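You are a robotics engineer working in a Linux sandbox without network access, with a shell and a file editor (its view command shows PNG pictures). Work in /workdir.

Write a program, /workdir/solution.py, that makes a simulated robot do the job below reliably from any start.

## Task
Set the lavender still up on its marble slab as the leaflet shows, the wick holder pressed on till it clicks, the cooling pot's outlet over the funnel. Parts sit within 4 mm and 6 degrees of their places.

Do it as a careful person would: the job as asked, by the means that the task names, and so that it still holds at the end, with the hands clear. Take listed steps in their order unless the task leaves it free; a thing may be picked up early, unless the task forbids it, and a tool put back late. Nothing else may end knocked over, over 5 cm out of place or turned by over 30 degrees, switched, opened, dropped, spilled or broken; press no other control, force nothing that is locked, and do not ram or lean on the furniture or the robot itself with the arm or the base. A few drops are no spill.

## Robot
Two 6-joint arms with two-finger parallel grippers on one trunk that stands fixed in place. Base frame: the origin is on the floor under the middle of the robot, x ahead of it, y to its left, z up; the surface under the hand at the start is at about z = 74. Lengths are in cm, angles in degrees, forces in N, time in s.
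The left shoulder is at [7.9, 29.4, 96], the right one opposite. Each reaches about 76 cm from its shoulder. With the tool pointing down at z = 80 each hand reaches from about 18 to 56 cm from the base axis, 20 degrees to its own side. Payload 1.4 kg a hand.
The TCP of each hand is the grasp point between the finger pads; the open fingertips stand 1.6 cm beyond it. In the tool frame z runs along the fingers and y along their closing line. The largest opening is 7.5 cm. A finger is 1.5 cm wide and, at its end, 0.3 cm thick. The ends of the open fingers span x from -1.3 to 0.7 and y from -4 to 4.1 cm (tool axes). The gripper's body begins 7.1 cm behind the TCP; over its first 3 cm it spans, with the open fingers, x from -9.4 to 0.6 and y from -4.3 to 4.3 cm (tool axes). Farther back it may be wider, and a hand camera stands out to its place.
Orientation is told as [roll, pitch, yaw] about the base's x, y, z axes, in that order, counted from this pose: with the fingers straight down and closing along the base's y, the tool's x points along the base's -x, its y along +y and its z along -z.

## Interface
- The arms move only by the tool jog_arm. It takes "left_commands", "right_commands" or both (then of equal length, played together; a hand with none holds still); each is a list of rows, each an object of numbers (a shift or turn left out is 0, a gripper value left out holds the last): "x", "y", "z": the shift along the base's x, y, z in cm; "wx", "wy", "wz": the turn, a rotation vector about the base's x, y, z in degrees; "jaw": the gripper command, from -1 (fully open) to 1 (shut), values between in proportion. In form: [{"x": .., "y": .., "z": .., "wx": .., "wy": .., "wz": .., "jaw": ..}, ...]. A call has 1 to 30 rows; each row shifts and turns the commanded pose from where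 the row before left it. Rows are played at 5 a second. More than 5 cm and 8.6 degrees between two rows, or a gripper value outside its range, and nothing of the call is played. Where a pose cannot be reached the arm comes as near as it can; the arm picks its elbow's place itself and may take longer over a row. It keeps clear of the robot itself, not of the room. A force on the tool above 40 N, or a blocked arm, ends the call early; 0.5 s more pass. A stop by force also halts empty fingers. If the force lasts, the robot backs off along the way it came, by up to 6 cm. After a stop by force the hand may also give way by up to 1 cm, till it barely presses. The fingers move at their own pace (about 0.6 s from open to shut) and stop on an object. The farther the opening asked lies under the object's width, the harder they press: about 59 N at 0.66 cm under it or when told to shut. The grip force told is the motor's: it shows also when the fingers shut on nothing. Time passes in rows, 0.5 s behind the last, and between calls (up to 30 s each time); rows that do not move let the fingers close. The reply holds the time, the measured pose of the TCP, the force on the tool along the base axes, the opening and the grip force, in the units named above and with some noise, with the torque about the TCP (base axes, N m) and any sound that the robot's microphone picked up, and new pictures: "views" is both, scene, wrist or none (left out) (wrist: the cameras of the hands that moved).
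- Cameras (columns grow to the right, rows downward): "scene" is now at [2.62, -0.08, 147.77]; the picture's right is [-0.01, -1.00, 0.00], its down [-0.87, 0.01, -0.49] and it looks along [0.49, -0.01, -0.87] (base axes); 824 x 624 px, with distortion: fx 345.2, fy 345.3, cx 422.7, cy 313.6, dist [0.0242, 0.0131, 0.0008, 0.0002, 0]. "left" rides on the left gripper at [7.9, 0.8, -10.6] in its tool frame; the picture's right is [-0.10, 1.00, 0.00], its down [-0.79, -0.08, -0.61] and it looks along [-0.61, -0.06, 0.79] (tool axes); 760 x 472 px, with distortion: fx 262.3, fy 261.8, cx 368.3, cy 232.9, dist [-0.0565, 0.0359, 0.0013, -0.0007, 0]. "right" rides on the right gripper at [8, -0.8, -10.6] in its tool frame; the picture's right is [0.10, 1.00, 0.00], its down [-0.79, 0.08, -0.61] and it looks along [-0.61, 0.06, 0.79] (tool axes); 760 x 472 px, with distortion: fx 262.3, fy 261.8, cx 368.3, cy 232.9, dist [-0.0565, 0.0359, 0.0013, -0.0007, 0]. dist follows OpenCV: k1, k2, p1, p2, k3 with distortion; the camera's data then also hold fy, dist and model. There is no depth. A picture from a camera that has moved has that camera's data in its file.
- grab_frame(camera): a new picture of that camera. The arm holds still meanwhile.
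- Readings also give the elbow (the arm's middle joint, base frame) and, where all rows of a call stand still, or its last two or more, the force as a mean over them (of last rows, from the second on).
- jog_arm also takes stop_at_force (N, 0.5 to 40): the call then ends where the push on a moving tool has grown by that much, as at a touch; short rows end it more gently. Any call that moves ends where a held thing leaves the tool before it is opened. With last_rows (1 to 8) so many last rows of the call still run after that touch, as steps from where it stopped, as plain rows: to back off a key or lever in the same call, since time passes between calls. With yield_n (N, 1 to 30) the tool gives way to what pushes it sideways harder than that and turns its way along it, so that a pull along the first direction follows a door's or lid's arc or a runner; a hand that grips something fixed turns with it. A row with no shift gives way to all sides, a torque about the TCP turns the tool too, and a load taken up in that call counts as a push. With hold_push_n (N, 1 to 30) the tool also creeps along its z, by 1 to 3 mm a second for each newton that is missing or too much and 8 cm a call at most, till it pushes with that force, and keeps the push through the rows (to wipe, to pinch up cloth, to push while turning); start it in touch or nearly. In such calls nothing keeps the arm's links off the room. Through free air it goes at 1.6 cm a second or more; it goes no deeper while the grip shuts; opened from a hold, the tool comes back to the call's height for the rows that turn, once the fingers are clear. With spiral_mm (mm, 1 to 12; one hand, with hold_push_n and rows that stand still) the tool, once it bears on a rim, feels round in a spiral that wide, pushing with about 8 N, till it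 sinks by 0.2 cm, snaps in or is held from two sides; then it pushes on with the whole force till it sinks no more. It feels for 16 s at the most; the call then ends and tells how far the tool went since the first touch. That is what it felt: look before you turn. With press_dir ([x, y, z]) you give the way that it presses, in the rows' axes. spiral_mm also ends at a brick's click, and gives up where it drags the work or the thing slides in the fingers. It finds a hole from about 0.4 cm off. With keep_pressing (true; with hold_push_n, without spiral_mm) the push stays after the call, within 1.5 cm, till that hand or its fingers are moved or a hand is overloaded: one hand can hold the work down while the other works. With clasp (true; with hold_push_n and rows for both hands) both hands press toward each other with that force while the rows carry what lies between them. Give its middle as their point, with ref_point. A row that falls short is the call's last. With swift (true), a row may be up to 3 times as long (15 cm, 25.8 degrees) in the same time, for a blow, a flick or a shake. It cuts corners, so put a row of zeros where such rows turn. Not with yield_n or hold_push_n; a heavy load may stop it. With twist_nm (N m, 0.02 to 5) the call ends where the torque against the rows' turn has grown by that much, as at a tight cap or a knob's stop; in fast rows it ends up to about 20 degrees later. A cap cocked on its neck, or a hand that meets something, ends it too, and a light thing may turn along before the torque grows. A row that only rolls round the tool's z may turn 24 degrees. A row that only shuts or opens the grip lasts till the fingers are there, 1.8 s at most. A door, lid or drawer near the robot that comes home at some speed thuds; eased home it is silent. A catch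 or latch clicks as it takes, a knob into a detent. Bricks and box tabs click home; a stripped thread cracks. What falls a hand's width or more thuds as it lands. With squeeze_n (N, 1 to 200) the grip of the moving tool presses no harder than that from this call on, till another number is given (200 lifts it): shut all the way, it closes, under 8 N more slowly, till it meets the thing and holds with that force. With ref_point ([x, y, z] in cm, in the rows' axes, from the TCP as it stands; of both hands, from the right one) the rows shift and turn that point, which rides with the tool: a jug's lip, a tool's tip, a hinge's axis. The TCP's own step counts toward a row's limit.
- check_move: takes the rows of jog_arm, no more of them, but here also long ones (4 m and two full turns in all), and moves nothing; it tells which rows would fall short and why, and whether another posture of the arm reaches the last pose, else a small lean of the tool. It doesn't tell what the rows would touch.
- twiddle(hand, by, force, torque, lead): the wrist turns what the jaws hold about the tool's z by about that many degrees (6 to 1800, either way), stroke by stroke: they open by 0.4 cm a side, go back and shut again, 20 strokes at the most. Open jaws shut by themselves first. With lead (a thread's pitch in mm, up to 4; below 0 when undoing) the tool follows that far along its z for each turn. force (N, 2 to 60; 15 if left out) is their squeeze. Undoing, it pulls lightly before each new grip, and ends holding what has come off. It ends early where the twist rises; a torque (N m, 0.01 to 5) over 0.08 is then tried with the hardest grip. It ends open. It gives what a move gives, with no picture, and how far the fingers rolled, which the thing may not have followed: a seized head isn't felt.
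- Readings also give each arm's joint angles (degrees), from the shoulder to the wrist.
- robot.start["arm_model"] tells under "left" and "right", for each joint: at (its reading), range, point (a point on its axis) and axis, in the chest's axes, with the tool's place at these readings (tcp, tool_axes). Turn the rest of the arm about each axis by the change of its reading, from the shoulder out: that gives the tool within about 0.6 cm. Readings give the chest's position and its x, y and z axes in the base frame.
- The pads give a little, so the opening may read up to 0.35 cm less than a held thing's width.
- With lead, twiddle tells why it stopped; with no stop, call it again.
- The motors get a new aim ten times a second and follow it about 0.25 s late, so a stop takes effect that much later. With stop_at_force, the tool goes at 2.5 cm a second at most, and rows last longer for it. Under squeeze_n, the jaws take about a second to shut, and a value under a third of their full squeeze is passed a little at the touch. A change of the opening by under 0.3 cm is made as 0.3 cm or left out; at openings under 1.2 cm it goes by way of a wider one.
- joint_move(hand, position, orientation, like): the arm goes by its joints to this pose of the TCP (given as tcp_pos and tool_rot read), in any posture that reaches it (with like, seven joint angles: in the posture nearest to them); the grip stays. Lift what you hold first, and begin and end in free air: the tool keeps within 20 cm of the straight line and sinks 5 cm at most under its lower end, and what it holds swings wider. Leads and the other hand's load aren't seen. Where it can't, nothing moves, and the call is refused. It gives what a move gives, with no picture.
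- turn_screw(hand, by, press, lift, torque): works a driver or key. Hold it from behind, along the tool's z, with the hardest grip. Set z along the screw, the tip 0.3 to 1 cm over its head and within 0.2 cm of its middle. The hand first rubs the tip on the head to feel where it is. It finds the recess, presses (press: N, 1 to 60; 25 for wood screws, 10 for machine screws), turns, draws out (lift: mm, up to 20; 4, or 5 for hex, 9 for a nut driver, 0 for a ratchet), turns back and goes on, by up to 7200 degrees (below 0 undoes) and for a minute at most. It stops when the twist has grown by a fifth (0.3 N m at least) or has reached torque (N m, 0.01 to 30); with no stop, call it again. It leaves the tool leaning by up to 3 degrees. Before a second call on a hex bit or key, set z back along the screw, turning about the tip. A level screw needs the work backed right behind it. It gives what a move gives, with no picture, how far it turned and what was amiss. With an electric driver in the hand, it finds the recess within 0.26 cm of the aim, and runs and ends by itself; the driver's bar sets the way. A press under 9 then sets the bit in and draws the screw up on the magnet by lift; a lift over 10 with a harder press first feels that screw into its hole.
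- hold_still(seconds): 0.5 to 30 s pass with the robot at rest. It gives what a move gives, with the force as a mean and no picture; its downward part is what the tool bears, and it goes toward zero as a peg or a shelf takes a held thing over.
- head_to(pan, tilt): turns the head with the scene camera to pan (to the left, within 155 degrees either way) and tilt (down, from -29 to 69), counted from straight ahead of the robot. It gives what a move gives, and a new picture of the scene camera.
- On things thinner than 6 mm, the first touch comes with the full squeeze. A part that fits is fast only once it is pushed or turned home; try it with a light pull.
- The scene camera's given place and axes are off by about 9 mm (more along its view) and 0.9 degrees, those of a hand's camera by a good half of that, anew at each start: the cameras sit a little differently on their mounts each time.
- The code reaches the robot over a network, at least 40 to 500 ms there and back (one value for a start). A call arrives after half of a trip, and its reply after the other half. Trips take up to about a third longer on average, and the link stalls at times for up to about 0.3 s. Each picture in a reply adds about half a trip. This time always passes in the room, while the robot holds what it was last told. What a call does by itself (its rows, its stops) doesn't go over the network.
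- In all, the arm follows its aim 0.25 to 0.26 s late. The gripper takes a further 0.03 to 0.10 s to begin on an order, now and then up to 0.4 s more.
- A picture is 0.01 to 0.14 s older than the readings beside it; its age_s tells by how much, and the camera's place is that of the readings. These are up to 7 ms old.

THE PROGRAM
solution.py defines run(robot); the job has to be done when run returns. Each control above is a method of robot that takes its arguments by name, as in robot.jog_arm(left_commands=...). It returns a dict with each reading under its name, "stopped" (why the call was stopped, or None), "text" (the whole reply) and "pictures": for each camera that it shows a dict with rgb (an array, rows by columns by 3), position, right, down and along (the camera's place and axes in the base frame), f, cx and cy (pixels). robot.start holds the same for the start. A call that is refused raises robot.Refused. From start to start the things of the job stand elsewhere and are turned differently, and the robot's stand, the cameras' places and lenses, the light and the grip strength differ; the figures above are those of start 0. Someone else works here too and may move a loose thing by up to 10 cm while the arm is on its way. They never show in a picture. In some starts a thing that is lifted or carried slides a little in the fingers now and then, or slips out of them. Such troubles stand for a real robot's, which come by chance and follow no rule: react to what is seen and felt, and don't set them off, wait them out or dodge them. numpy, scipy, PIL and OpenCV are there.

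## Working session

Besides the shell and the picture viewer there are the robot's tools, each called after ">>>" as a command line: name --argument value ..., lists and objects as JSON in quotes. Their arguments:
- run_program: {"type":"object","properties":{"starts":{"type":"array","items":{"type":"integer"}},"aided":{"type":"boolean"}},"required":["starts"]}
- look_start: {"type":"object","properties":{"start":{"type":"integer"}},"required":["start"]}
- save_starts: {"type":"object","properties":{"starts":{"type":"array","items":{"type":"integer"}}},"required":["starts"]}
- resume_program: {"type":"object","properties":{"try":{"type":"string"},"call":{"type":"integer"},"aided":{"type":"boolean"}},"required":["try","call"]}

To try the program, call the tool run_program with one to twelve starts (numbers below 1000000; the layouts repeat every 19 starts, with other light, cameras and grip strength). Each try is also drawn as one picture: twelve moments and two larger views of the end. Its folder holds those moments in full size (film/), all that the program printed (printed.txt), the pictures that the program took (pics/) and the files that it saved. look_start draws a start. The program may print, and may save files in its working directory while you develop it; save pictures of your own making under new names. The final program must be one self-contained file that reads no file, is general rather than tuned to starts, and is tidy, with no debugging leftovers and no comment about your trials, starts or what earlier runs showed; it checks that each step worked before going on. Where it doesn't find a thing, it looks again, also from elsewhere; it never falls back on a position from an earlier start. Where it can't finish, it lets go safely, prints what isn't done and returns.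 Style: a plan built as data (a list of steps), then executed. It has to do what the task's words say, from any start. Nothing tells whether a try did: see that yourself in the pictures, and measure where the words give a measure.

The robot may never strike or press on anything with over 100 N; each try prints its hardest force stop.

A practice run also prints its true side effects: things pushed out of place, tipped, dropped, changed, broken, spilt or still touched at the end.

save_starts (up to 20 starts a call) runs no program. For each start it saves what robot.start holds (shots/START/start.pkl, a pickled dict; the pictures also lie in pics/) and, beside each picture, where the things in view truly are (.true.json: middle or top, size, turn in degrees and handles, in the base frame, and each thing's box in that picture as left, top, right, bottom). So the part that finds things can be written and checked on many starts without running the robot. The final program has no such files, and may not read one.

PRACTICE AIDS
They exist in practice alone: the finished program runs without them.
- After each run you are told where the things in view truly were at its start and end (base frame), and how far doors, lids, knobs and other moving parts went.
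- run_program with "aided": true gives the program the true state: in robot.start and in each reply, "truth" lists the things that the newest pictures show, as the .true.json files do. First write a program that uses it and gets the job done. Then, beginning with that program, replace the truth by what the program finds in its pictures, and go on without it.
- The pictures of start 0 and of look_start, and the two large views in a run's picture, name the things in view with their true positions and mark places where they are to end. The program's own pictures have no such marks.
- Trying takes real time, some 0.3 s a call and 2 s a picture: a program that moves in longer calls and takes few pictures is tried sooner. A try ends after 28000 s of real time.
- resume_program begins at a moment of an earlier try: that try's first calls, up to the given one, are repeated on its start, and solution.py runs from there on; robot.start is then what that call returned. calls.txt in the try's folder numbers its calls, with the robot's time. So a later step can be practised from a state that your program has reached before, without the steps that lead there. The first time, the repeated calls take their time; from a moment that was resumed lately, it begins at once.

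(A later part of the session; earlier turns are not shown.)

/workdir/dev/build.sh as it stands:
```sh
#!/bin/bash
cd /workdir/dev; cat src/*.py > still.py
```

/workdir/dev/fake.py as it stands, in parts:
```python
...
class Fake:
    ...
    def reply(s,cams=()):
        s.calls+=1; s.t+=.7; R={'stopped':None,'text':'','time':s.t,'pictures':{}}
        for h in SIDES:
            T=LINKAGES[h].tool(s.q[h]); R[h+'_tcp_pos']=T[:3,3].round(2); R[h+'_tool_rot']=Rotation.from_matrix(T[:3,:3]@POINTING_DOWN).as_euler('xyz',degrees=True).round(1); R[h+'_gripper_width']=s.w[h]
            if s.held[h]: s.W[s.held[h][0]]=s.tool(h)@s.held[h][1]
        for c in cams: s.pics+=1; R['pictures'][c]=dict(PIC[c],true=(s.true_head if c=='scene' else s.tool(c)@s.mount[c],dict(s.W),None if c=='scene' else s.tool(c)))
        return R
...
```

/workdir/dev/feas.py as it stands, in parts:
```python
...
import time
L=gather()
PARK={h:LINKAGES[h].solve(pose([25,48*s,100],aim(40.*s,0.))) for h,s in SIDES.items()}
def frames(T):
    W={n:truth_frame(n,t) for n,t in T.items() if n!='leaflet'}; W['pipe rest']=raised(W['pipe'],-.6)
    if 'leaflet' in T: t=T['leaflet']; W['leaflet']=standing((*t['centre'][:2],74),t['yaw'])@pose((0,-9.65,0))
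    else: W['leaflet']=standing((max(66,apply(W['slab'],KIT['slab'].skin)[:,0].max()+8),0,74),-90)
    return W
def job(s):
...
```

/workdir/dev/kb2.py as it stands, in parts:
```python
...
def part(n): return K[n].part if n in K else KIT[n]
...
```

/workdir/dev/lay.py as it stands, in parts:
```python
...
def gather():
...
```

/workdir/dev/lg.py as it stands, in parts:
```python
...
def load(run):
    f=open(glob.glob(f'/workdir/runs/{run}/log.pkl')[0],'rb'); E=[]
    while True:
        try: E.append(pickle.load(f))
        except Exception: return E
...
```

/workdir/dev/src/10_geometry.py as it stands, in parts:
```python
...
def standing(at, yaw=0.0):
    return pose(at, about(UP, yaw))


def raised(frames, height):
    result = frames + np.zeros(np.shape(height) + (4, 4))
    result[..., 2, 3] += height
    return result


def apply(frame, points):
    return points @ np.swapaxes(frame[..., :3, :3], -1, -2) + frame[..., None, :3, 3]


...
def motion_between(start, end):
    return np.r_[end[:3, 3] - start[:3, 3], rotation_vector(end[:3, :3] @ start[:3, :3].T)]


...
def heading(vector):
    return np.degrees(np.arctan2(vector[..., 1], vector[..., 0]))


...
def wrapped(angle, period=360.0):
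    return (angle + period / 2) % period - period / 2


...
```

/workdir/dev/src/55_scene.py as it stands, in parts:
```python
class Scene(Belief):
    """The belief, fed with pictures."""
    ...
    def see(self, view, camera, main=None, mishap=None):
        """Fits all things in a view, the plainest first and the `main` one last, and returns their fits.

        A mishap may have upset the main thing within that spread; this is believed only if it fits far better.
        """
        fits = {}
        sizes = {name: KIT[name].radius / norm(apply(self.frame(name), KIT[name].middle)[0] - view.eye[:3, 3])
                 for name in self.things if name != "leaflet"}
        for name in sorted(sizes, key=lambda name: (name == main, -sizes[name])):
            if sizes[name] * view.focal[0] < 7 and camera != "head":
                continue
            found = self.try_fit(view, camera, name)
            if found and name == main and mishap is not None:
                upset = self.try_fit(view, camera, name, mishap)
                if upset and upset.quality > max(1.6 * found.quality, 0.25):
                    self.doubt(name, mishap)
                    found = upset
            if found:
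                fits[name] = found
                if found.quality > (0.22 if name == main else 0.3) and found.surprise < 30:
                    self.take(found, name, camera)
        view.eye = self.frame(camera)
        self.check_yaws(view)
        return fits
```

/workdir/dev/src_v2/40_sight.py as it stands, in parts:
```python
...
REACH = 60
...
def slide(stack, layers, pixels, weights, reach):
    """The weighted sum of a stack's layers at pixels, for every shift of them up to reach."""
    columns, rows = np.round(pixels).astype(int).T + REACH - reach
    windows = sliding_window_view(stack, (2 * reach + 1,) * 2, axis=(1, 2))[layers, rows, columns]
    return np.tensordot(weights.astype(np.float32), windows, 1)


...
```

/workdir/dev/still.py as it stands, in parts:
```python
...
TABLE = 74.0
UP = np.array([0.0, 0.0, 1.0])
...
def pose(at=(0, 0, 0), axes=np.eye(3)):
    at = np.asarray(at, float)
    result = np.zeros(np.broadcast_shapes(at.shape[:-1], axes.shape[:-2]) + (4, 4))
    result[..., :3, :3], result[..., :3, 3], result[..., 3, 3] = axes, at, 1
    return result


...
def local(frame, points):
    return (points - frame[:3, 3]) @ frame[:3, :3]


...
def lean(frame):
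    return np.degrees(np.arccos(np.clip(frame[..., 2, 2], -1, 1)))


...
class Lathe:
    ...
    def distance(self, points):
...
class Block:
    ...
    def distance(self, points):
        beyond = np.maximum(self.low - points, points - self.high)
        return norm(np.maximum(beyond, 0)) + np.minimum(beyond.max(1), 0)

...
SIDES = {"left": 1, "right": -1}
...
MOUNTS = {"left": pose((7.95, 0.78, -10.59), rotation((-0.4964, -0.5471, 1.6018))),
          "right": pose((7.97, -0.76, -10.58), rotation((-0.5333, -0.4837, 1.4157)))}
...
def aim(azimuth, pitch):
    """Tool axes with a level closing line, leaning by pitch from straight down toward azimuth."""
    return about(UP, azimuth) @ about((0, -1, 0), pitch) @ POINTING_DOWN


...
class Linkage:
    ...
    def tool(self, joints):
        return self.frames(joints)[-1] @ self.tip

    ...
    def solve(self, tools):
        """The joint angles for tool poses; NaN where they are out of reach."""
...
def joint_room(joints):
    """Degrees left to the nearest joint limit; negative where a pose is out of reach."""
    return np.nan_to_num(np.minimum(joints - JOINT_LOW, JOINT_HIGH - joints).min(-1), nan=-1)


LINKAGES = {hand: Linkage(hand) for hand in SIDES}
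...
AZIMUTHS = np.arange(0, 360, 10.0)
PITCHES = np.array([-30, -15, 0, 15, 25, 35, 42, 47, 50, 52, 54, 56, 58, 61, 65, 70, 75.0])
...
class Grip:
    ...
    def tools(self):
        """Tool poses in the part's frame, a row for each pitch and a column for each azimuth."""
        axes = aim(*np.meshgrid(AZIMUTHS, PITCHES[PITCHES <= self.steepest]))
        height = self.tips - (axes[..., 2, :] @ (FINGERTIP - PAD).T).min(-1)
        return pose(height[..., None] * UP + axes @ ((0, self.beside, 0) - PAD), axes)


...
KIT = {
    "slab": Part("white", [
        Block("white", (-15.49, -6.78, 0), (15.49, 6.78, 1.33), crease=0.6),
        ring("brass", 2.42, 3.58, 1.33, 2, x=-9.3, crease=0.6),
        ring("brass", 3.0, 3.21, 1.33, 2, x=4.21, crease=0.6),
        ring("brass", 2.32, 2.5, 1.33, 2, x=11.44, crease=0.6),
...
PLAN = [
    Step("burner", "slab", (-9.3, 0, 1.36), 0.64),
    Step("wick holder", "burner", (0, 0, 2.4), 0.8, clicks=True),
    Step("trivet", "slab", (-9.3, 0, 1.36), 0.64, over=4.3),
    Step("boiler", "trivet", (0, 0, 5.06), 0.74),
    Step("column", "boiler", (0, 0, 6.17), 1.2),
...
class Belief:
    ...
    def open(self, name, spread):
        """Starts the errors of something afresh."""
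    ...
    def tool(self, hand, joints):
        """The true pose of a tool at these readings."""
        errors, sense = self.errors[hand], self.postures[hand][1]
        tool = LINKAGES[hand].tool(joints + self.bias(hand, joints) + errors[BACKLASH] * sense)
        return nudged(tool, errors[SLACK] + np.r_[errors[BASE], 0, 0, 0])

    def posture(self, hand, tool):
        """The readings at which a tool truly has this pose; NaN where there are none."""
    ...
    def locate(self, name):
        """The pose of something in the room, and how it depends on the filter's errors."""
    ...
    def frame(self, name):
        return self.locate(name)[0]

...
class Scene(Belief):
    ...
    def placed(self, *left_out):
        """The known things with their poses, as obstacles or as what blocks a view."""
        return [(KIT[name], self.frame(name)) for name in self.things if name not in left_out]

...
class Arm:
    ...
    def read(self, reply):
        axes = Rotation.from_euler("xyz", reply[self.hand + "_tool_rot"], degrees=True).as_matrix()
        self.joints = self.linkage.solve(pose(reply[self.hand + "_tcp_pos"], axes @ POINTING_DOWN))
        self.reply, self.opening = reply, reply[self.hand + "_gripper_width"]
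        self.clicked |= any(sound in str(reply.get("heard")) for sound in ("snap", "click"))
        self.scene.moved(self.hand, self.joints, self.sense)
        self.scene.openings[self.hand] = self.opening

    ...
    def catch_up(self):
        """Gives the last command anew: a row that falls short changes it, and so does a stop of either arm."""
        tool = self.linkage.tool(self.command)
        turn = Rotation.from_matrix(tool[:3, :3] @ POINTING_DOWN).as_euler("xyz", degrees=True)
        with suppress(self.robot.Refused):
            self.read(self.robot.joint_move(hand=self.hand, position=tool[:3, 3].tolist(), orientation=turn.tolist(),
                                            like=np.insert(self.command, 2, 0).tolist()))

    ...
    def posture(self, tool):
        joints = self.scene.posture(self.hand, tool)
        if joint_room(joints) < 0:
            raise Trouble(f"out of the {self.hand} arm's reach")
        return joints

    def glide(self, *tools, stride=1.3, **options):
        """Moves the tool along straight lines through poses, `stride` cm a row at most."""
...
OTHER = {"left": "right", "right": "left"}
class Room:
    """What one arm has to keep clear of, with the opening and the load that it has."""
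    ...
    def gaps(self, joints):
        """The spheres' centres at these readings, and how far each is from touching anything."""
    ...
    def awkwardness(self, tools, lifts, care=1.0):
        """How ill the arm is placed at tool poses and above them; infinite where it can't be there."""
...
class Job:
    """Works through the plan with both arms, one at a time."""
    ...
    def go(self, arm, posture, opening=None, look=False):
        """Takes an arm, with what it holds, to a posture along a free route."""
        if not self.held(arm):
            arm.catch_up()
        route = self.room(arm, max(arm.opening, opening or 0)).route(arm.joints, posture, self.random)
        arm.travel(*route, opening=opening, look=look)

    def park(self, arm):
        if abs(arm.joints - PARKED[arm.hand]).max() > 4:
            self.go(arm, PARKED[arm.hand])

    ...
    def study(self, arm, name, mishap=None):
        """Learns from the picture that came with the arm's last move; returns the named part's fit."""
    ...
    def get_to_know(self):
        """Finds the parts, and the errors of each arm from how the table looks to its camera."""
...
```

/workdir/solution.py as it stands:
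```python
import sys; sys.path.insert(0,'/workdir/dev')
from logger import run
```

View /workdir/pics/a.png

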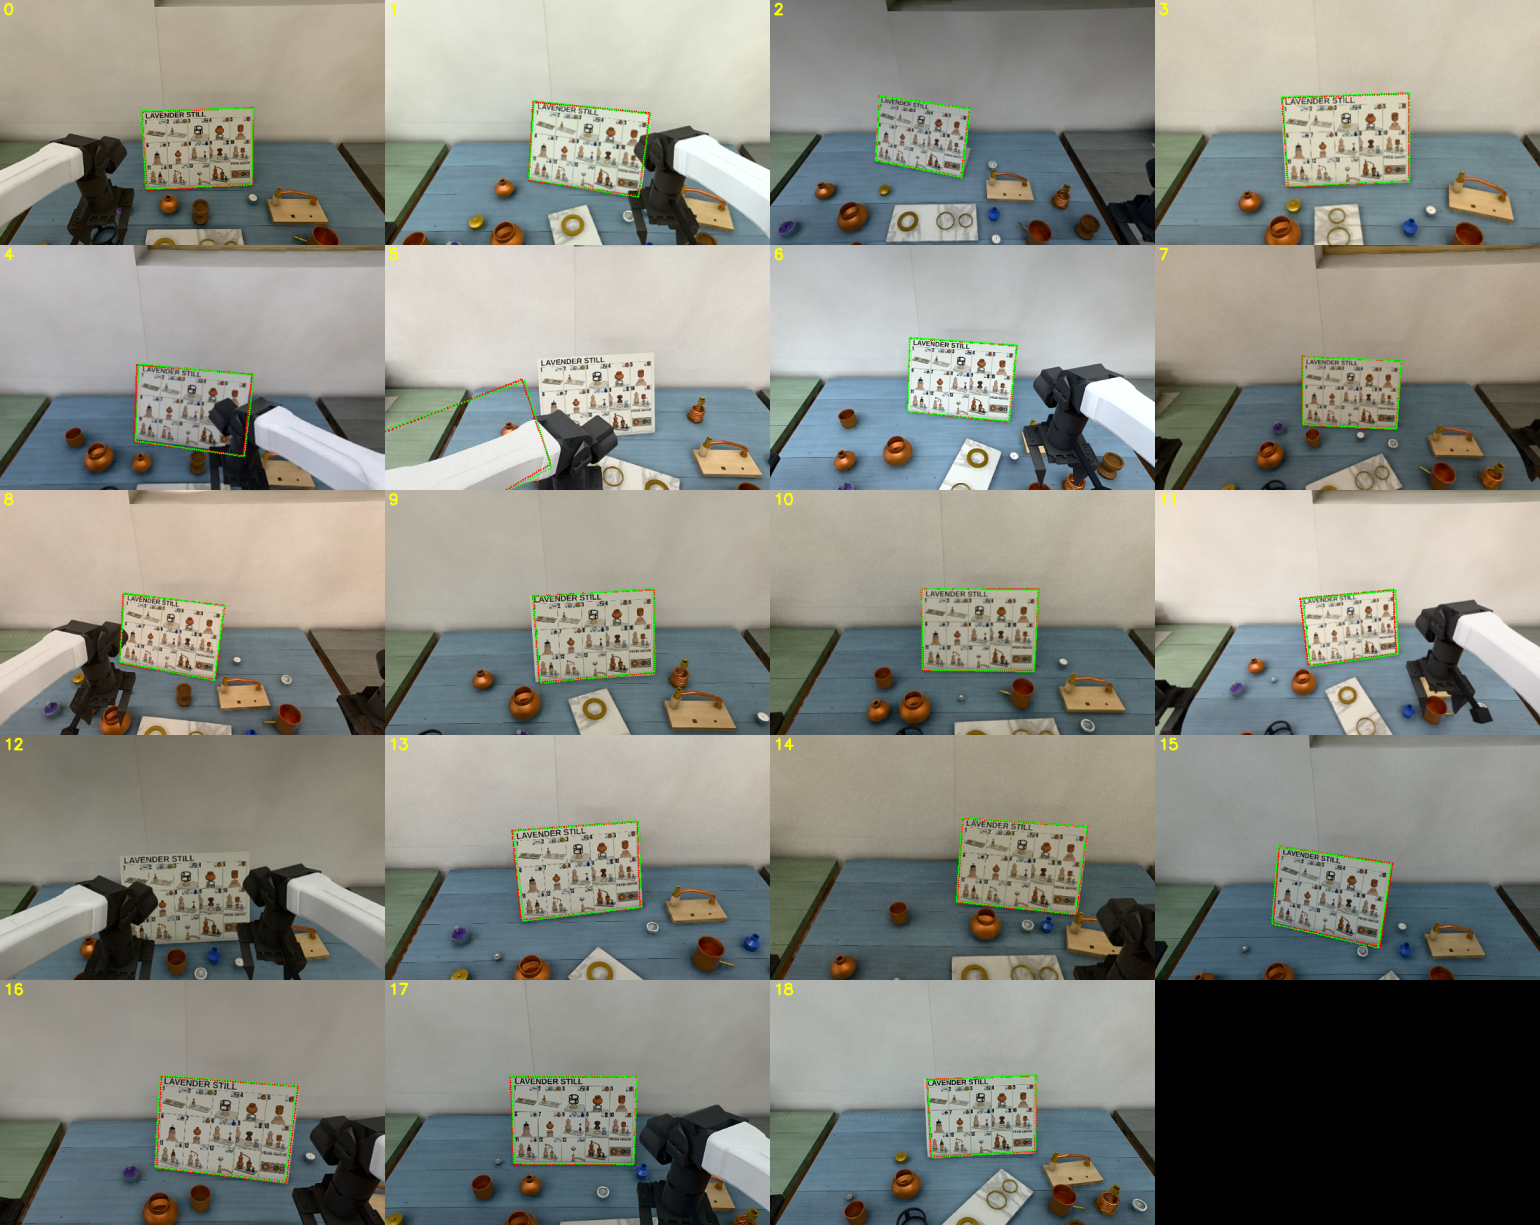

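```bash
cd /workdir/dev && export OMP_NUM_THREADS=1 OPENBLAS_NUM_THREADS=1; python - <<'EOF'
def rep(a,b):
    global s
    assert s.count(a)==1,(s.count(a),a); s=s.replace(a,b)
p='src/55_scene.py'; s=open(p).read()
rep('''                 for name in self.things if name != "leaflet"}''','''                 for name in self.things if name != "leaflet" or camera == "head"}''')
open(p,'w').write(s)
p='feas.py'; s=open(p).read()
rep('''L=gather()
''','''L=gather()
for k,F in pickle.load(open('leaf2.pkl','rb')).items():
    if k==4: continue
    if k==5: F=standing((73,-7,74),-84)
    if k==12: F=standing((59,0,74),-88)
    L[k]['leaflet']=dict(centre=apply(F,np.array([0,9.65,0]))[0],yaw=heading(F[:3,0]))
''')
open(p,'w').write(s)
EOF
./build.sh; python - <<'EOF'
from lg import *
for r in ('013_start5','013_start0','013_start1','013_start3','012_start4'):
    e=[e for e in load(r) if e[0]=='see'][3]; F=e[8].get('leaflet'); print(r,None if F is None else (F[:2,3].round(1),round(heading(F[:3,0]))))
EOF
cat > t9.py <<'EOF'
from feas import *
def probe(s,name,hand):
    W=frames(L[s]); order=[p.part for p in PLAN]; sc=Scene(); part=KIT[name]
    for st in PLAN[:order.index(name)]: W.pop(st.part)
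    for g in part.grips:
        room=Room(sc,hand,[(KIT[n],F) for n,F in W.items()],g.opening); print(s,name,W[name][:3,3],g.tips)
        for i,p in enumerate(PITCHES[:len(g.tools)]):
            best=None
            for j,a in enumerate(AZIMUTHS):
                q=LINKAGES[hand].solve(raised(W[name]@g.tools[i,j],np.array([0,1.5,4.5]))); r=joint_room(q).min()
                if r>0:
                    gap=room.gaps(q)[1].min(0); nf=2*len(LINKAGES[hand].finger); k=(min(r/2.5,gap[:nf].min()/.08,gap[nf:].min()/.4),r,gap[:nf].min(),gap[nf:].min(),gap[nf:].argmin(),wrapped(a+heading(W[name][:3,0])),q[0].round())
                    best=k if best is None or k[0]>best[0] else best
            if best and best[0]>-1.5: print(' ',p,np.array(best[:6]),best[6])
for a in sys.argv[1:]:
    s,n,h=a.split(','); probe(int(s),n,h)
EOF
python t9.py 10,thermometer,right 2,funnel,right 8,thermometer,right 17,"wick holder",left
```

```text
013_start5 (array([65.6, -8.6]), -84)
013_start0 (array([66.8, -3.6]), -86)
013_start1 (array([68.2, -2.7]), -100)
013_start3 (array([73.5, -0.3]), -86)
012_start4 (array([57.4,  2. ]), -102)
10 thermometer [ 76.6 -38.8  74. ] 0.7
10 thermometer [ 76.6 -38.8  74. ] 1.45
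  56.0 [ -1.45   0.72   1.03  -0.58  16.   -20.  ] [ -4.  86.  27.  13. 103.   9.]
  61.0 [ -0.67   7.22   1.03  -0.27  15.   -30.  ] [ -2.  85.  32.   5. 114.  14.]
2 funnel [ 73.3 -14.8  74. ] 1.4
  50.0 [1.43 3.58 1.   0.75 1.   0.  ] [ 15.  81.  32.  18. 101.  10.]
  52.0 [ 1.03 12.74  1.    0.41 16.    0.  ] [ 15.  78.  39.  12. 102.   9.]
  54.0 [-0.34 19.08  1.   -0.14 15.    0.  ] [ 15.  76.  45.   6. 102.   9.]
2 funnel [ 73.3 -14.8  74. ] 2.0
  50.0 [1.03 2.57 1.   0.75 1.   0.  ] [ 15.  81.  32.  19. 101.  10.]
  52.0 [ 1.37 12.19  1.    0.55  1.    0.  ] [ 15.  77.  39.  12. 102.   9.]
  54.0 [ 0.89 18.7   1.01  0.35  1.    0.  ] [ 15.  75.  45.   7. 102.   9.]
  56.0 [-0.23 23.87  1.01 -0.09 15.    0.  ] [ 15.  74.  50.   1. 103.   9.]
  58.0 [ -1.39   4.94   1.01  -0.55  11.   -20.  ] [ 19.  83.  31.  15. 123.  24.]
8 thermometer [ 71.9 -20.1  74. ] 0.7
  47.0 [ 2.5   9.56  0.79  1.   16.   32.  ] [  5.  78.  37.  21.  70. -19.]
  50.0 [ 1.62  4.04  0.79  1.99 16.   42.  ] [  3.  81.  32.  24.  61. -28.]
  52.0 [ 3.68 12.09  0.79  1.47 16.   42.  ] [  2.  79.  39.  18.  60. -27.]
  54.0 [ 2.31 17.87  0.79  0.92 15.   42.  ] [  2.  77.  44.  13.  59. -26.]
  56.0 [ 0.92 22.54  0.78  0.37 15.   42.  ] [  2.  76.  48.   8.  58. -25.]
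  58.0 [-0.47 26.36  0.78 -0.19 15.   42.  ] [  1.  75.  51.   4.  57. -24.]
8 thermometer [ 71.9 -20.1  74. ] 1.45
  47.0 [ 4.37 15.71  1.03  1.75 16.   -8.  ] [ 11.  74.  43.  17. 104.  13.]
  50.0 [ 2.45 19.14  1.03  0.98 16.   32.  ] [  4.  74.  46.  14.  69. -19.]
  52.0 [ 4.56 11.39  1.03  2.15 16.   42.  ] [  2.  78.  39.  19.  60. -27.]
  54.0 [ 4.18 17.38  1.03  1.67 15.   42.  ] [  2.  76.  44.  14.  59. -26.]
  56.0 [ 2.8  22.19  1.03  1.12 15.   42.  ] [  2.  75.  48.   9.  58. -25.]
  58.0 [ 1.41 26.25  1.04  0.56 15.   42.  ] [  1.  74.  52.   4.  57. -24.]
  61.0 [-0.67 14.73  1.03 -0.27 15.   52.  ] [ -1.  80.  40.  13.  46. -32.]
17 wick holder [73.3 27.7 74. ] 0.2
  47.0 [ 0.71 12.39  0.29  0.28 20.   11.  ] [  4.  78.  39.  17. 101.  10.]
  50.0 [ 3.45 14.24  0.29  1.38  2.   21.  ] [  6.  78.  40.  15. 110.  18.]
  52.0 [ 2.48 20.14  0.29  0.99 12.   21.  ] [  6.  76.  46.   9. 111.  18.]
  54.0 [  1.11  20.89   0.29   0.45  11.   -29.  ] [ -3.  77.  46.   8.  64. -20.]
  56.0 [ -0.27   9.9    0.28  -0.11  11.   -39.  ] [ -5.  82.  35.  16.  55. -29.]
17 wick holder [73.3 27.7 74. ] 0.55
  47.0 [ 0.72 12.06  0.64  0.29 18.   11.  ] [  4.  78.  39.  17. 101.  10.]
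  50.0 [ 4.11 13.98  0.64  1.64  2.   21.  ] [  6.  78.  40.  15. 110.  18.]
  52.0 [ 3.36 19.95  0.64  1.34  2.   21.  ] [  6.  76.  46.  10. 111.  18.]
  54.0 [  1.99  20.73   0.64   0.8   11.   -29.  ] [ -3.  76.  46.   8.  64. -20.]
  56.0 [  0.6   25.22   0.63   0.24  11.   -29.  ] [ -4.  75.  50.   4.  63. -20.]
  58.0 [ -0.79  15.24   0.63  -0.31  11.   -39.  ] [ -6.  80.  40.  11.  53. -28.]
```

```bash
cd /workdir/dev && cat exp1.py; cat ../runs/014_start0/solution.py | head; cat ../runs/014_start0/printed.txt | head -40
```

```text
import still as S, numpy as np, pickle, cv2
from still import *
def run(robot):
    job=S.Job(robot); job.get_to_know(); sc=job.scene
    for hand in SIDES:
        arm=job.arms[hand]; job.park(job.arms[OTHER[hand]])
        for opening,pitch in ((4.3,15),(2.0,25),(7.5,15),(4.3,45)):
            # a free spot near the slab
            best=None
            room=job.room(arm,opening)
            tools=np.array([pose((x,y*SIDES[hand],TABLE+3),aim(float(a),float(pitch))) for x in range(30,62,2) for y in range(-10,50,2) for a in (-40,-20,0,20,40)])
            c=room.awkwardness(tools,(0,4))
            gap=np.min([p.distance(local(f,tools[:,:3,3]-2.5*UP)) for p,f in sc.placed()],axis=0)
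            c=c+np.where(gap<opening/2+1.5,np.inf,0)+0.1*gap
            T=tools[c.argmin()]
            job.go(arm,arm.posture(raised(T,3)),opening,look=True); job.study(arm,'slab',np.zeros((6,6)))
            arm.glide(raised(T,1),raised(T,-0.3),look=True); job.study(arm,'slab',np.zeros((6,6)))
            tip=lambda F:apply(F,np.array([(x,y*opening/2,1.57) for x in(-.52,.48) for y in(-1,1)]))[:,2].min()-TABLE
            out=[]
            for want in (0.7,0.4,0.1,-0.3,-0.8,-1.3):
                arm.glide(raised(T,want-tip(T)),stride=0.4,look=want==-0.8)
                out.append(f'{want}:{tip(arm.tool):.2f}/F{arm.reply[hand+"_ft_force"][2]:.0f}')
            print(hand,opening,pitch,T[:3,3],' '.join(out))
            arm.glide(raised(T,4))
import sys; sys.path.insert(0,'/workdir/dev')
from exp1 import run
left 4.3 15 [38. 18. 77.] 0.7:0.76/F2 0.4:0.43/F2 0.1:0.23/F6 -0.3:0.20/F8 -0.8:0.14/F13 -1.3:0.12/F16
left 2.0 25 [50. 16. 77.] 0.7:0.69/F3 0.4:0.45/F2 0.1:0.21/F5 -0.3:0.21/F5 -0.8:0.17/F8 -1.3:0.11/F12
left 7.5 15 [40. 38. 77.] 0.7:0.76/F2 0.4:0.59/F2 0.1:0.31/F2 -0.3:0.18/F8 -0.8:0.13/F11 -1.3:0.08/F16
left 4.3 45 [44. 40. 77.] 0.7:0.76/F2 0.4:0.42/F2 0.1:0.21/F3 -0.3:0.15/F6 -0.8:0.12/F10 -1.3:0.09/F16
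right 4.3 15 [ 52. -18.  77.] 0.7:0.85/F2 0.4:0.30/F2 0.1:0.25/F6 -0.3:0.21/F8 -0.8:0.17/F9 -1.3:0.13/F11
right 2.0 25 [ 50. -26.  77.] 0.7:0.79/F2 0.4:0.53/F1 0.1:0.25/F4 -0.3:0.19/F6 -0.8:0.15/F9 -1.3:0.11/F12
right 7.5 15 [ 48. -24.  77.] 0.7:0.64/F2 0.4:0.38/F2 0.1:0.31/F6 -0.3:0.27/F8 -0.8:0.24/F10 -1.3:0.22/F13
right 4.3 45 [ 52. -18.  77.] 0.7:0.78/F3 0.4:0.56/F2 0.1:0.18/F3 -0.3:0.16/F6 -0.8:0.11/F9 -1.3:0.05/F15
```

```bash
cd /workdir/dev && cat > exp2.py <<'EOF'
import still as S, numpy as np, pickle, cv2
from still import *
def run(robot):
    job=S.Job(robot); job.get_to_know(); sc=job.scene
    for hand in SIDES:
        arm=job.arms[hand]; job.park(job.arms[OTHER[hand]]); H=LINKAGES[hand].hand
        low=lambda F:(apply(F,H[:,:3])[:,2]-H[:,3]).min()-TABLE
        for pitch in (68,76,85):
          try:
            room=job.room(arm,2.0)
            tools=np.array([pose((x,y*SIDES[hand],TABLE+3),aim(float(a),float(pitch))) for x in range(44,76,2) for y in range(-10,54,2) for a in (-40,-20,0,20,40)])
            tools=raised(tools,1.5-low(tools[0]))
            c=room.awkwardness(tools,(0,4))
            pts=apply(tools,np.vstack([H[:,:3],[[0,0,1]]]))-3*UP
            gap=np.min([p.distance(local(f,pts.reshape(-1,3))).reshape(len(tools),-1).min(1) for p,f in sc.placed()],axis=0)
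            c=c+np.where(gap<2,np.inf,0)-0.1*np.minimum(gap,5)
            if np.isinf(c.min()): print(hand,pitch,'none'); continue
            T=tools[c.argmin()]
            job.go(arm,arm.posture(raised(T,3)),2.0,look=True); job.study(arm,'slab')
            arm.glide(raised(T,1),T,look=True); job.study(arm,'slab')
            out=[]
            for want in (0.8,0.4,0,-0.4,-0.8,-1.3,-1.8,-2.3):
                arm.glide(raised(T,want-low(T)),stride=0.4)
                out.append(f'{want}:{low(arm.tool):.2f}/F{arm.reply[hand+"_ft_force"][2]:.0f}')
                if low(arm.tool)-want>1: break
            print(hand,pitch,T[:3,3].round(1),round(180-float(lean(arm.tool)),1),' '.join(out))
            arm.glide(raised(T,4))
          except Trouble as t: print(hand,pitch,t); arm.catch_up(); arm.glide(raised(arm.tool,4))
EOF
printf "import sys; sys.path.insert(0,'/workdir/dev')\nfrom exp2 import run\n" > ../solution.py
```

```text
(no output)
```

>>> run_program --starts '[2,12]'

```text
start 2: the program crashed; ended at 94 s after 37 calls; force stops 0; side effects: none; picture: runs/017_start2/film.png
truly, at the start (base frame, cm): marble slab middle [47.8, 9.4, 75.0], turned -90.0 degrees; spirit burner middle [61.4, 30.6, 75.6], turned -160.0 degrees; iron trivet middle [33.6, 18.0, 76.9], turned -35.0 degrees; copper boiler middle [49.5, 38.5, 77.7], turned -85.0 degrees; copper column middle [36.3, 32.3, 76.8], turned -143.0 degrees; lavender sieve middle [46.3, 59.2, 77.0], turned -136.0 degrees; onion dome middle [60.9, 53.7, 77.3], turned -89.0 degrees; scent flask middle [50.0, -12.5, 76.5], turned 1.0 degrees; little funnel middle [73.3, -14.8, 75.4], turned -150.0 degrees; walnut pedestal middle [44.2, -43.0, 77.5], turned -159.0 degrees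; cooling pot middle [42.6, -24.2, 77.7], turned 37.0 degrees; cooling coil middle [55.5, -38.8, 79.2], turned -177.0 degrees; swan neck pipe middle [63.2, -20.1, 79.4], turned -93.0 degrees; still thermometer middle [40.9, -12.0, 75.1], turned 159.0 degrees; wick holder middle [34.0, 48.7, 74.9], turned 105.0 degrees; pipe holder middle [60.7, -19.9, 77.2], turned -93.0 degrees
truly, at the end (base frame, cm): marble slab middle [47.8, 9.4, 75.0], turned -90.0 degrees; spirit burner middle [61.4, 30.6, 75.6], turned -160.0 degrees; iron trivet middle [33.6, 18.0, 76.9], turned -35.0 degrees; copper boiler middle [49.5, 38.5, 77.7], turned -85.0 degrees; copper column middle [36.3, 32.3, 76.8], turned -143.0 degrees; lavender sieve middle [46.3, 59.2, 77.0], turned -136.0 degrees; onion dome middle [60.9, 53.7, 77.3], turned -89.0 degrees; scent flask middle [50.0, -12.5, 76.5], turned 1.0 degrees; little funnel middle [73.3, -14.8, 75.4], turned -150.0 degrees; walnut pedestal middle [44.2, -43.0, 77.5], turned -159.0 degrees; cooling pot middle [42.6, -24.2, 77.7], turned 37.0 degrees; cooling coil middle [55.5, -38.8, 79.2], turned -177.0 degrees; swan neck pipe middle [63.2, -20.1, 79.4], turned -93.0 degrees; still thermometer middle [40.9, -12.0, 75.1], turned 159.0 degrees; wick holder middle [34.0, 48.7, 74.9], turned 105.0 degrees; leaflet middle [82.5, 16.9, 87.3], turned -105.0 degrees
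left 68 [64.  44.  80.5] 68.5 0.8:0.83/F3 0.4:0.46/F2 0:0.37/F3 -0.4:0.37/F6 -0.8:0.33/F9
Traceback (most recent call last):
  File "/workdir/dev/exp2.py", line 20, in run
    arm.glide(raised(T,1),T,look=True); job.study(arm,'slab')
                                        ~~~~~~~~~^^^^^^^^^^^^
  File "/workdir/dev/still.py", line 1716, in study
    fits = self.scene.see(self.scene.view(camera, arm.reply["pictures"][arm.hand]), camera, name, mishap)
  File "/workdir/dev/still.py", line 1249, in see
    found = self.try_fit(view, camera, name)
  File "/workdir/dev/still.py", line 1220, in try_fit
    return fit(view, KIT[name], frame, spread, self.placed(name))
  File "/workdir/dev/still.py", line 857, in fit
    starts, blur = guesses(outline, part, expected, spread, others)
                   ~~~~~~~^^^^^^^^^^^^^^^^^^^^^^^^^^^^^^^^^^^^^^^^^
  File "/workdir/dev/still.py", line 844, in guesses
    score = (outline.overlap(frame, reach) + base - 0.006 * amount ** 2).astype(np.float32)
             ~~~~~~~~~~~~~~~^^^^^^^^^^^^^^
  File "/workdir/dev/still.py", line 769, in overlap
    return slide(self.view.ridges, layers, pixels, self.weights / self.weights.sum(), reach)
  File "/workdir/dev/still.py", line 699, in slide
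    windows = sliding_window_view(stack, (2 * reach + 1,) * 2, axis=(1, 2))[layers, rows, columns]
              ~~~~~~~~~~~~~~~~~~~~~~~~~~~~~~~~~~~~~~~~~~~~~~~~~~~~~~~~~~~~~^^^^^^^^^^^^^^^^^^^^^^^
IndexError: index 760 is out of bounds for axis 2 with size 760

start 12: the program ran to its end; ended at 182 s after 91 calls; force stops 0; side effects: none; picture: runs/017_start12/film.png
truly, at the start (base frame, cm): marble slab middle [36.3, 0.5, 75.0], turned -86.0 degrees; spirit burner middle [41.3, 46.3, 75.6], turned -133.0 degrees; iron trivet middle [29.7, 28.5, 76.9], turned -107.0 degrees; copper boiler middle [42.6, 28.5, 77.7], turned 175.0 degrees; copper column middle [51.1, 4.0, 76.8], turned 87.0 degrees; lavender sieve middle [30.0, 46.3, 77.0], turned -179.0 degrees; onion dome middle [56.7, 31.7, 77.3], turned -168.0 degrees; scent flask middle [54.3, -7.7, 76.5], turned 59.0 degrees; little funnel middle [47.7, -3.3, 75.4], turned 86.0 degrees; walnut pedestal middle [26.1, -37.5, 77.5], turned 78.0 degrees; cooling pot middle [24.6, -26.9, 77.7], turned -86.0 degrees; cooling coil middle [35.9, -32.8, 79.2], turned -176.0 degrees; swan neck pipe middle [60.9, -34.5, 79.4], turned -82.0 degrees; still thermometer middle [51.8, -15.4, 75.1], turned -87.0 degrees; wick holder middle [23.8, 7.4, 74.9], turned -163.0 degrees; pipe holder middle [58.4, -34.9, 77.2], turned -82.0 degrees
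truly, at the end (base frame, cm): marble slab middle [36.3, 0.5, 75.0], turned -86.0 degrees; spirit burner middle [41.3, 46.3, 75.6], turned -133.0 degrees; iron trivet middle [29.7, 28.5, 76.9], turned -107.0 degrees; copper boiler middle [42.6, 28.5, 77.7], turned 175.0 degrees; copper column middle [51.1, 4.0, 76.8], turned 87.0 degrees; lavender sieve middle [30.0, 46.3, 77.0], turned -179.0 degrees; onion dome middle [56.7, 31.7, 77.3], turned -168.0 degrees; scent flask middle [54.3, -7.7, 76.5], turned 59.0 degrees; little funnel middle [47.7, -3.3, 75.4], turned 86.0 degrees; walnut pedestal middle [26.1, -37.5, 77.5], turned 78.0 degrees; cooling pot middle [24.6, -26.9, 77.7], turned -86.0 degrees; cooling coil middle [35.9, -32.8, 79.2], turned -176.0 degrees; swan neck pipe middle [60.9, -34.5, 79.4], turned -82.0 degrees; still thermometer middle [51.8, -15.4, 75.1], turned -87.0 degrees; wick holder middle [23.8, 7.4, 74.9], turned -163.0 degrees; pipe holder middle [58.4, -34.9, 77.2], turned -82.0 degrees
left 68 [62.  38.  80.5] 68.4 0.8:0.99/F3 0.4:0.54/F3 0:0.10/F2 -0.4:-0.31/F2 -0.8:-0.86/F3 -1.3:-1.06/F4 -1.8:-1.12/F9 -2.3:-1.11/F11
left 76 [66.  40.  82.4] 77.1 0.8:0.88/F2 0.4:0.32/F2 0:-0.11/F3 -0.4:-0.63/F3 -0.8:-0.89/F2 -1.3:-0.92/F4 -1.8:-0.92/F7 -2.3:-0.99/F10
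left 85 [68.  46.  84.4] 86.1 0.8:0.83/F3 0.4:0.56/F2 0:0.05/F3 -0.4:-0.39/F3 -0.8:-0.63/F3 -1.3:-0.75/F6 -1.8:-0.77/F6
right 68 [ 58.  -52.   80.5] 68.2 0.8:0.81/F3 0.4:0.23/F2 0:0.19/F5 -0.4:0.17/F6 -0.8:0.13/F12 -1.3:0.09/F14
right 76 [ 64.  -52.   82.4] 77.2 0.8:0.85/F3 0.4:0.41/F3 0:0.16/F3 -0.4:0.12/F6 -0.8:0.08/F10 -1.3:0.10/F8
right 85 [ 66.  -48.   84.4] 86.0 0.8:0.79/F4 0.4:0.36/F3 0:0.22/F3 -0.4:0.20/F6 -0.8:0.23/F6
```

```bash
cd /workdir/dev && python - <<'EOF'
def rep(a,b):
    global s
    assert s.count(a)==1,(s.count(a),a); s=s.replace(a,b)
p='src/40_sight.py'; s=open(p).read()
rep('''    columns, rows = np.round(pixels).astype(int).T + REACH - reach
    windows = sliding_window_view(stack, (2 * reach + 1,) * 2, axis=(1, 2))[layers, rows, columns]
    return np.tensordot(weights.astype(np.float32), windows, 1)
''','''    windows = sliding_window_view(stack, (2 * reach + 1,) * 2, axis=(1, 2))
    last = np.subtract(windows.shape[2:0:-1], 1)
    columns, rows = np.clip(np.round(pixels).astype(int) + REACH - reach, 0, last).T
    return np.tensordot(weights.astype(np.float32), windows[layers, rows, columns], 1)
''')
open(p,'w').write(s)
p='exp2.py'; s=open(p).read()
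rep("for pitch in (68,76,85):","print(hand,'mount',motion_between(MOUNTS[hand],sc.frames[hand+' camera']).round(2))\n        for pitch in (66,80):")
rep("' '.join(out))","' '.join(out),'cam z',round(sc.frame(hand+' camera')[2,3]-TABLE,2),'nominal',round((arm.tool@MOUNTS[hand])[2,3]-TABLE,2),'sd',np.sqrt((lambda J:J@sc.covariance@J.T)(sc.locate(hand+' camera')[1][2])).round(2))")
open(p,'w').write(s)
EOF
./build.sh
```

```text
(no output)
```

>>> run_program --starts '[2,12,7]'

```text
start 2: the program ran to its end; ended at 157 s after 65 calls; force stops 0; side effects: none; picture: runs/018_start2/film.png
truly, at the start (base frame, cm): marble slab middle [47.8, 9.4, 75.0], turned -90.0 degrees; spirit burner middle [61.4, 30.6, 75.6], turned -160.0 degrees; iron trivet middle [33.6, 18.0, 76.9], turned -35.0 degrees; copper boiler middle [49.5, 38.5, 77.7], turned -85.0 degrees; copper column middle [36.3, 32.3, 76.8], turned -143.0 degrees; lavender sieve middle [46.3, 59.2, 77.0], turned -136.0 degrees; onion dome middle [60.9, 53.7, 77.3], turned -89.0 degrees; scent flask middle [50.0, -12.5, 76.5], turned 1.0 degrees; little funnel middle [73.3, -14.8, 75.4], turned -150.0 degrees; walnut pedestal middle [44.2, -43.0, 77.5], turned -159.0 degrees; cooling pot middle [42.6, -24.2, 77.7], turned 37.0 degrees; cooling coil middle [55.5, -38.8, 79.2], turned -177.0 degrees; swan neck pipe middle [63.2, -20.1, 79.4], turned -93.0 degrees; still thermometer middle [40.9, -12.0, 75.1], turned 159.0 degrees; wick holder middle [34.0, 48.7, 74.9], turned 105.0 degrees; pipe holder middle [60.7, -19.9, 77.2], turned -93.0 degrees
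truly, at the end (base frame, cm): marble slab middle [47.8, 9.4, 75.0], turned -90.0 degrees; spirit burner middle [61.4, 30.6, 75.6], turned -160.0 degrees; iron trivet middle [33.6, 18.0, 76.9], turned -35.0 degrees; copper boiler middle [49.5, 38.5, 77.7], turned -85.0 degrees; copper column middle [36.3, 32.3, 76.8], turned -143.0 degrees; lavender sieve middle [46.3, 59.2, 77.0], turned -136.0 degrees; onion dome middle [60.9, 53.7, 77.3], turned -89.0 degrees; scent flask middle [50.0, -12.5, 76.5], turned 1.0 degrees; little funnel middle [73.3, -14.8, 75.4], turned -150.0 degrees; walnut pedestal middle [44.2, -43.0, 77.5], turned -159.0 degrees; cooling pot middle [42.6, -24.2, 77.7], turned 37.0 degrees; cooling coil middle [55.5, -38.8, 79.2], turned -177.0 degrees; swan neck pipe middle [63.2, -20.1, 79.4], turned -93.0 degrees; still thermometer middle [40.9, -12.0, 75.1], turned 159.0 degrees; wick holder middle [34.0, 48.7, 74.9], turned 105.0 degrees; pipe holder middle [60.7, -19.9, 77.2], turned -93.0 degrees
left mount [-0.47 -0.1   0.69 -0.    0.    0.  ]
left 66 [54. 48. 80.] 65.9 0.8:0.81/F2 0.4:0.62/F4 0:0.59/F6 -0.4:0.55/F11 -0.8:0.53/F13 cam z 2.19 nominal 2.04 sd 0.29
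left 80 [62.  46.  83.3] 80.9 0.8:0.66/F4 0.4:0.60/F4 0:0.60/F6 -0.4:0.57/F8 -0.8:0.58/F10 cam z 2.78 nominal 2.43 sd 0.28
right mount [ 0.18 -0.2   0.36  0.    0.01  0.  ]
right 66 [ 58. -52.  80.] 66.1 0.8:0.75/F3 0.4:0.34/F3 0:0.05/F3 -0.4:-0.02/F4 -0.8:-0.07/F8 -1.3:-0.08/F12 cam z 1.12 nominal 1.43 sd 0.1
right 80 [ 64.  -46.   83.3] 81.4 0.8:0.75/F3 0.4:0.59/F3 0:0.12/F4 -0.4:0.08/F4 -0.8:0.03/F7 -1.3:0.02/F9 cam z 1.62 nominal 1.88 sd 0.1

start 12: the program ran to its end; ended at 153 s after 70 calls; force stops 0; side effects: none; picture: runs/018_start12/film.png
truly, at the start (base frame, cm): marble slab middle [36.3, 0.5, 75.0], turned -86.0 degrees; spirit burner middle [41.3, 46.3, 75.6], turned -133.0 degrees; iron trivet middle [29.7, 28.5, 76.9], turned -107.0 degrees; copper boiler middle [42.6, 28.5, 77.7], turned 175.0 degrees; copper column middle [51.1, 4.0, 76.8], turned 87.0 degrees; lavender sieve middle [30.0, 46.3, 77.0], turned -179.0 degrees; onion dome middle [56.7, 31.7, 77.3], turned -168.0 degrees; scent flask middle [54.3, -7.7, 76.5], turned 59.0 degrees; little funnel middle [47.7, -3.3, 75.4], turned 86.0 degrees; walnut pedestal middle [26.1, -37.5, 77.5], turned 78.0 degrees; cooling pot middle [24.6, -26.9, 77.7], turned -86.0 degrees; cooling coil middle [35.9, -32.8, 79.2], turned -176.0 degrees; swan neck pipe middle [60.9, -34.5, 79.4], turned -82.0 degrees; still thermometer middle [51.8, -15.4, 75.1], turned -87.0 degrees; wick holder middle [23.8, 7.4, 74.9], turned -163.0 degrees; pipe holder middle [58.4, -34.9, 77.2], turned -82.0 degrees
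truly, at the end (base frame, cm): marble slab middle [36.3, 0.5, 75.0], turned -86.0 degrees; spirit burner middle [41.3, 46.3, 75.6], turned -133.0 degrees; iron trivet middle [29.7, 28.5, 76.9], turned -107.0 degrees; copper boiler middle [42.6, 28.5, 77.7], turned 175.0 degrees; copper column middle [51.1, 4.0, 76.8], turned 87.0 degrees; lavender sieve middle [30.0, 46.3, 77.0], turned -179.0 degrees; onion dome middle [56.7, 31.7, 77.3], turned -168.0 degrees; scent flask middle [54.3, -7.7, 76.5], turned 59.0 degrees; little funnel middle [47.7, -3.3, 75.4], turned 86.0 degrees; walnut pedestal middle [26.1, -37.5, 77.5], turned 78.0 degrees; cooling pot middle [24.6, -26.9, 77.7], turned -86.0 degrees; cooling coil middle [35.9, -32.8, 79.2], turned -176.0 degrees; swan neck pipe middle [60.9, -34.5, 79.4], turned -82.0 degrees; still thermometer middle [51.8, -15.4, 75.1], turned -87.0 degrees; wick holder middle [23.8, 7.4, 74.9], turned -163.0 degrees; pipe holder middle [58.4, -34.9, 77.2], turned -82.0 degrees
left mount [-0.66  0.12  0.42  0.    0.01  0.  ]
left 66 [60. 46. 80.] 66.2 0.8:0.85/F3 0.4:0.47/F2 0:0.07/F3 -0.4:-0.35/F2 -0.8:-0.78/F4 -1.3:-0.81/F7 -1.8:-0.88/F10 -2.3:-0.89/F15 cam z 1.06 nominal 0.62 sd 0.44
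left 80 [66.  44.  83.3] 81.1 0.8:0.84/F4 0.4:0.49/F2 0:0.02/F3 -0.4:-0.43/F4 -0.8:-0.50/F5 -1.3:-0.49/F6 -1.8:-0.54/F8 cam z 1.91 nominal 1.32 sd 0.6
right mount [ 0.35  0.18 -0.77 -0.    0.   -0.  ]
right 66 [ 58. -52.  80.] 65.7 0.8:0.75/F4 0.4:0.20/F2 0:0.18/F5 -0.4:0.15/F7 -0.8:0.13/F9 -1.3:0.09/F16 cam z 1.59 nominal 1.6 sd 0.11
right 80 [ 64.  -46.   83.3] 81.1 0.8:0.76/F2 0.4:0.26/F3 0:0.20/F4 -0.4:0.17/F5 -0.8:0.18/F8 -1.3:0.13/F10 cam z 1.75 nominal 1.98 sd 0.09

start 7: the program ran to its end; ended at 145 s after 67 calls; force stops 0; side effects: none; picture: runs/018_start7/film.png
truly, at the start (base frame, cm): marble slab middle [39.2, -1.9, 75.0], turned -67.0 degrees; spirit burner middle [37.9, 40.7, 75.6], turned 140.0 degrees; iron trivet middle [35.1, 24.2, 76.9], turned 89.0 degrees; copper boiler middle [50.2, 30.0, 77.7], turned 162.0 degrees; copper column middle [57.3, 14.3, 76.8], turned 52.0 degrees; lavender sieve middle [63.2, 30.3, 77.0], turned 32.0 degrees; onion dome middle [28.9, 42.4, 77.3], turned -80.0 degrees; scent flask middle [28.1, -38.5, 76.5], turned -15.0 degrees; little funnel middle [54.9, -18.2, 75.4], turned 91.0 degrees; walnut pedestal middle [28.4, -24.6, 77.5], turned 7.0 degrees; cooling pot middle [42.2, -30.6, 77.7], turned 48.0 degrees; cooling coil middle [41.7, -49.4, 79.2], turned 103.0 degrees; swan neck pipe middle [57.5, -42.9, 79.4], turned -91.0 degrees; still thermometer middle [59.3, -5.4, 75.1], turned 76.0 degrees; wick holder middle [31.1, 34.1, 74.9], turned 93.0 degrees; pipe holder middle [55.0, -42.8, 77.2], turned -91.0 degrees
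truly, at the end (base frame, cm): marble slab middle [39.2, -1.9, 75.0], turned -67.0 degrees; spirit burner middle [37.9, 40.7, 75.6], turned 140.0 degrees; iron trivet middle [35.1, 24.2, 76.9], turned 89.0 degrees; copper boiler middle [50.2, 30.0, 77.7], turned 162.0 degrees; copper column middle [57.3, 14.3, 76.8], turned 52.0 degrees; lavender sieve middle [63.2, 30.3, 77.0], turned 32.0 degrees; onion dome middle [28.9, 42.4, 77.3], turned -80.0 degrees; scent flask middle [28.1, -38.5, 76.5], turned -15.0 degrees; little funnel middle [54.9, -18.2, 75.4], turned 91.0 degrees; walnut pedestal middle [28.4, -24.6, 77.5], turned 7.0 degrees; cooling pot middle [42.2, -30.6, 77.7], turned 48.0 degrees; swan neck pipe middle [57.5, -42.9, 79.4], turned -91.0 degrees; still thermometer middle [59.3, -5.4, 75.1], turned 76.0 degrees; wick holder middle [31.1, 34.1, 74.9], turned 93.0 degrees; pipe holder middle [55.0, -42.8, 77.2], turned -91.0 degrees; leaflet middle [74.8, -1.5, 87.3], turned -94.0 degrees
left mount [-0.45  0.31 -0.56 -0.   -0.   -0.  ]
left 66 [58. 40. 80.] 65.9 0.8:0.76/F3 0.4:0.35/F2 0:0.05/F3 -0.4:-0.08/F6 -0.8:-0.09/F10 -1.3:-0.13/F14 cam z 1.99 nominal 1.38 sd 0.1
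left 80 [64.  46.  83.3] 81.3 0.8:0.83/F2 0.4:0.44/F2 0:0.19/F4 -0.4:0.16/F5 -0.8:0.16/F8 -1.3:0.10/F10 cam z 2.46 nominal 1.95 sd 0.12
right mount [-0.18  0.29  0.29 -0.01  0.01  0.  ]
right 66 [ 66. -30.  80.] 66.5 0.8:0.86/F3 0.4:0.52/F3 0:0.06/F3 -0.4:-0.01/F5 -0.8:-0.07/F8 -1.3:-0.10/F10 cam z 1.48 nominal 1.43 sd 0.41
right 80 [ 68.  -34.   83.3] 81.0 0.8:0.82/F2 0.4:0.36/F2 0:0.17/F5 -0.4:0.10/F6 -0.8:0.09/F7 -1.3:0.02/F8 cam z 2.0 nominal 1.86 sd 0.48
```

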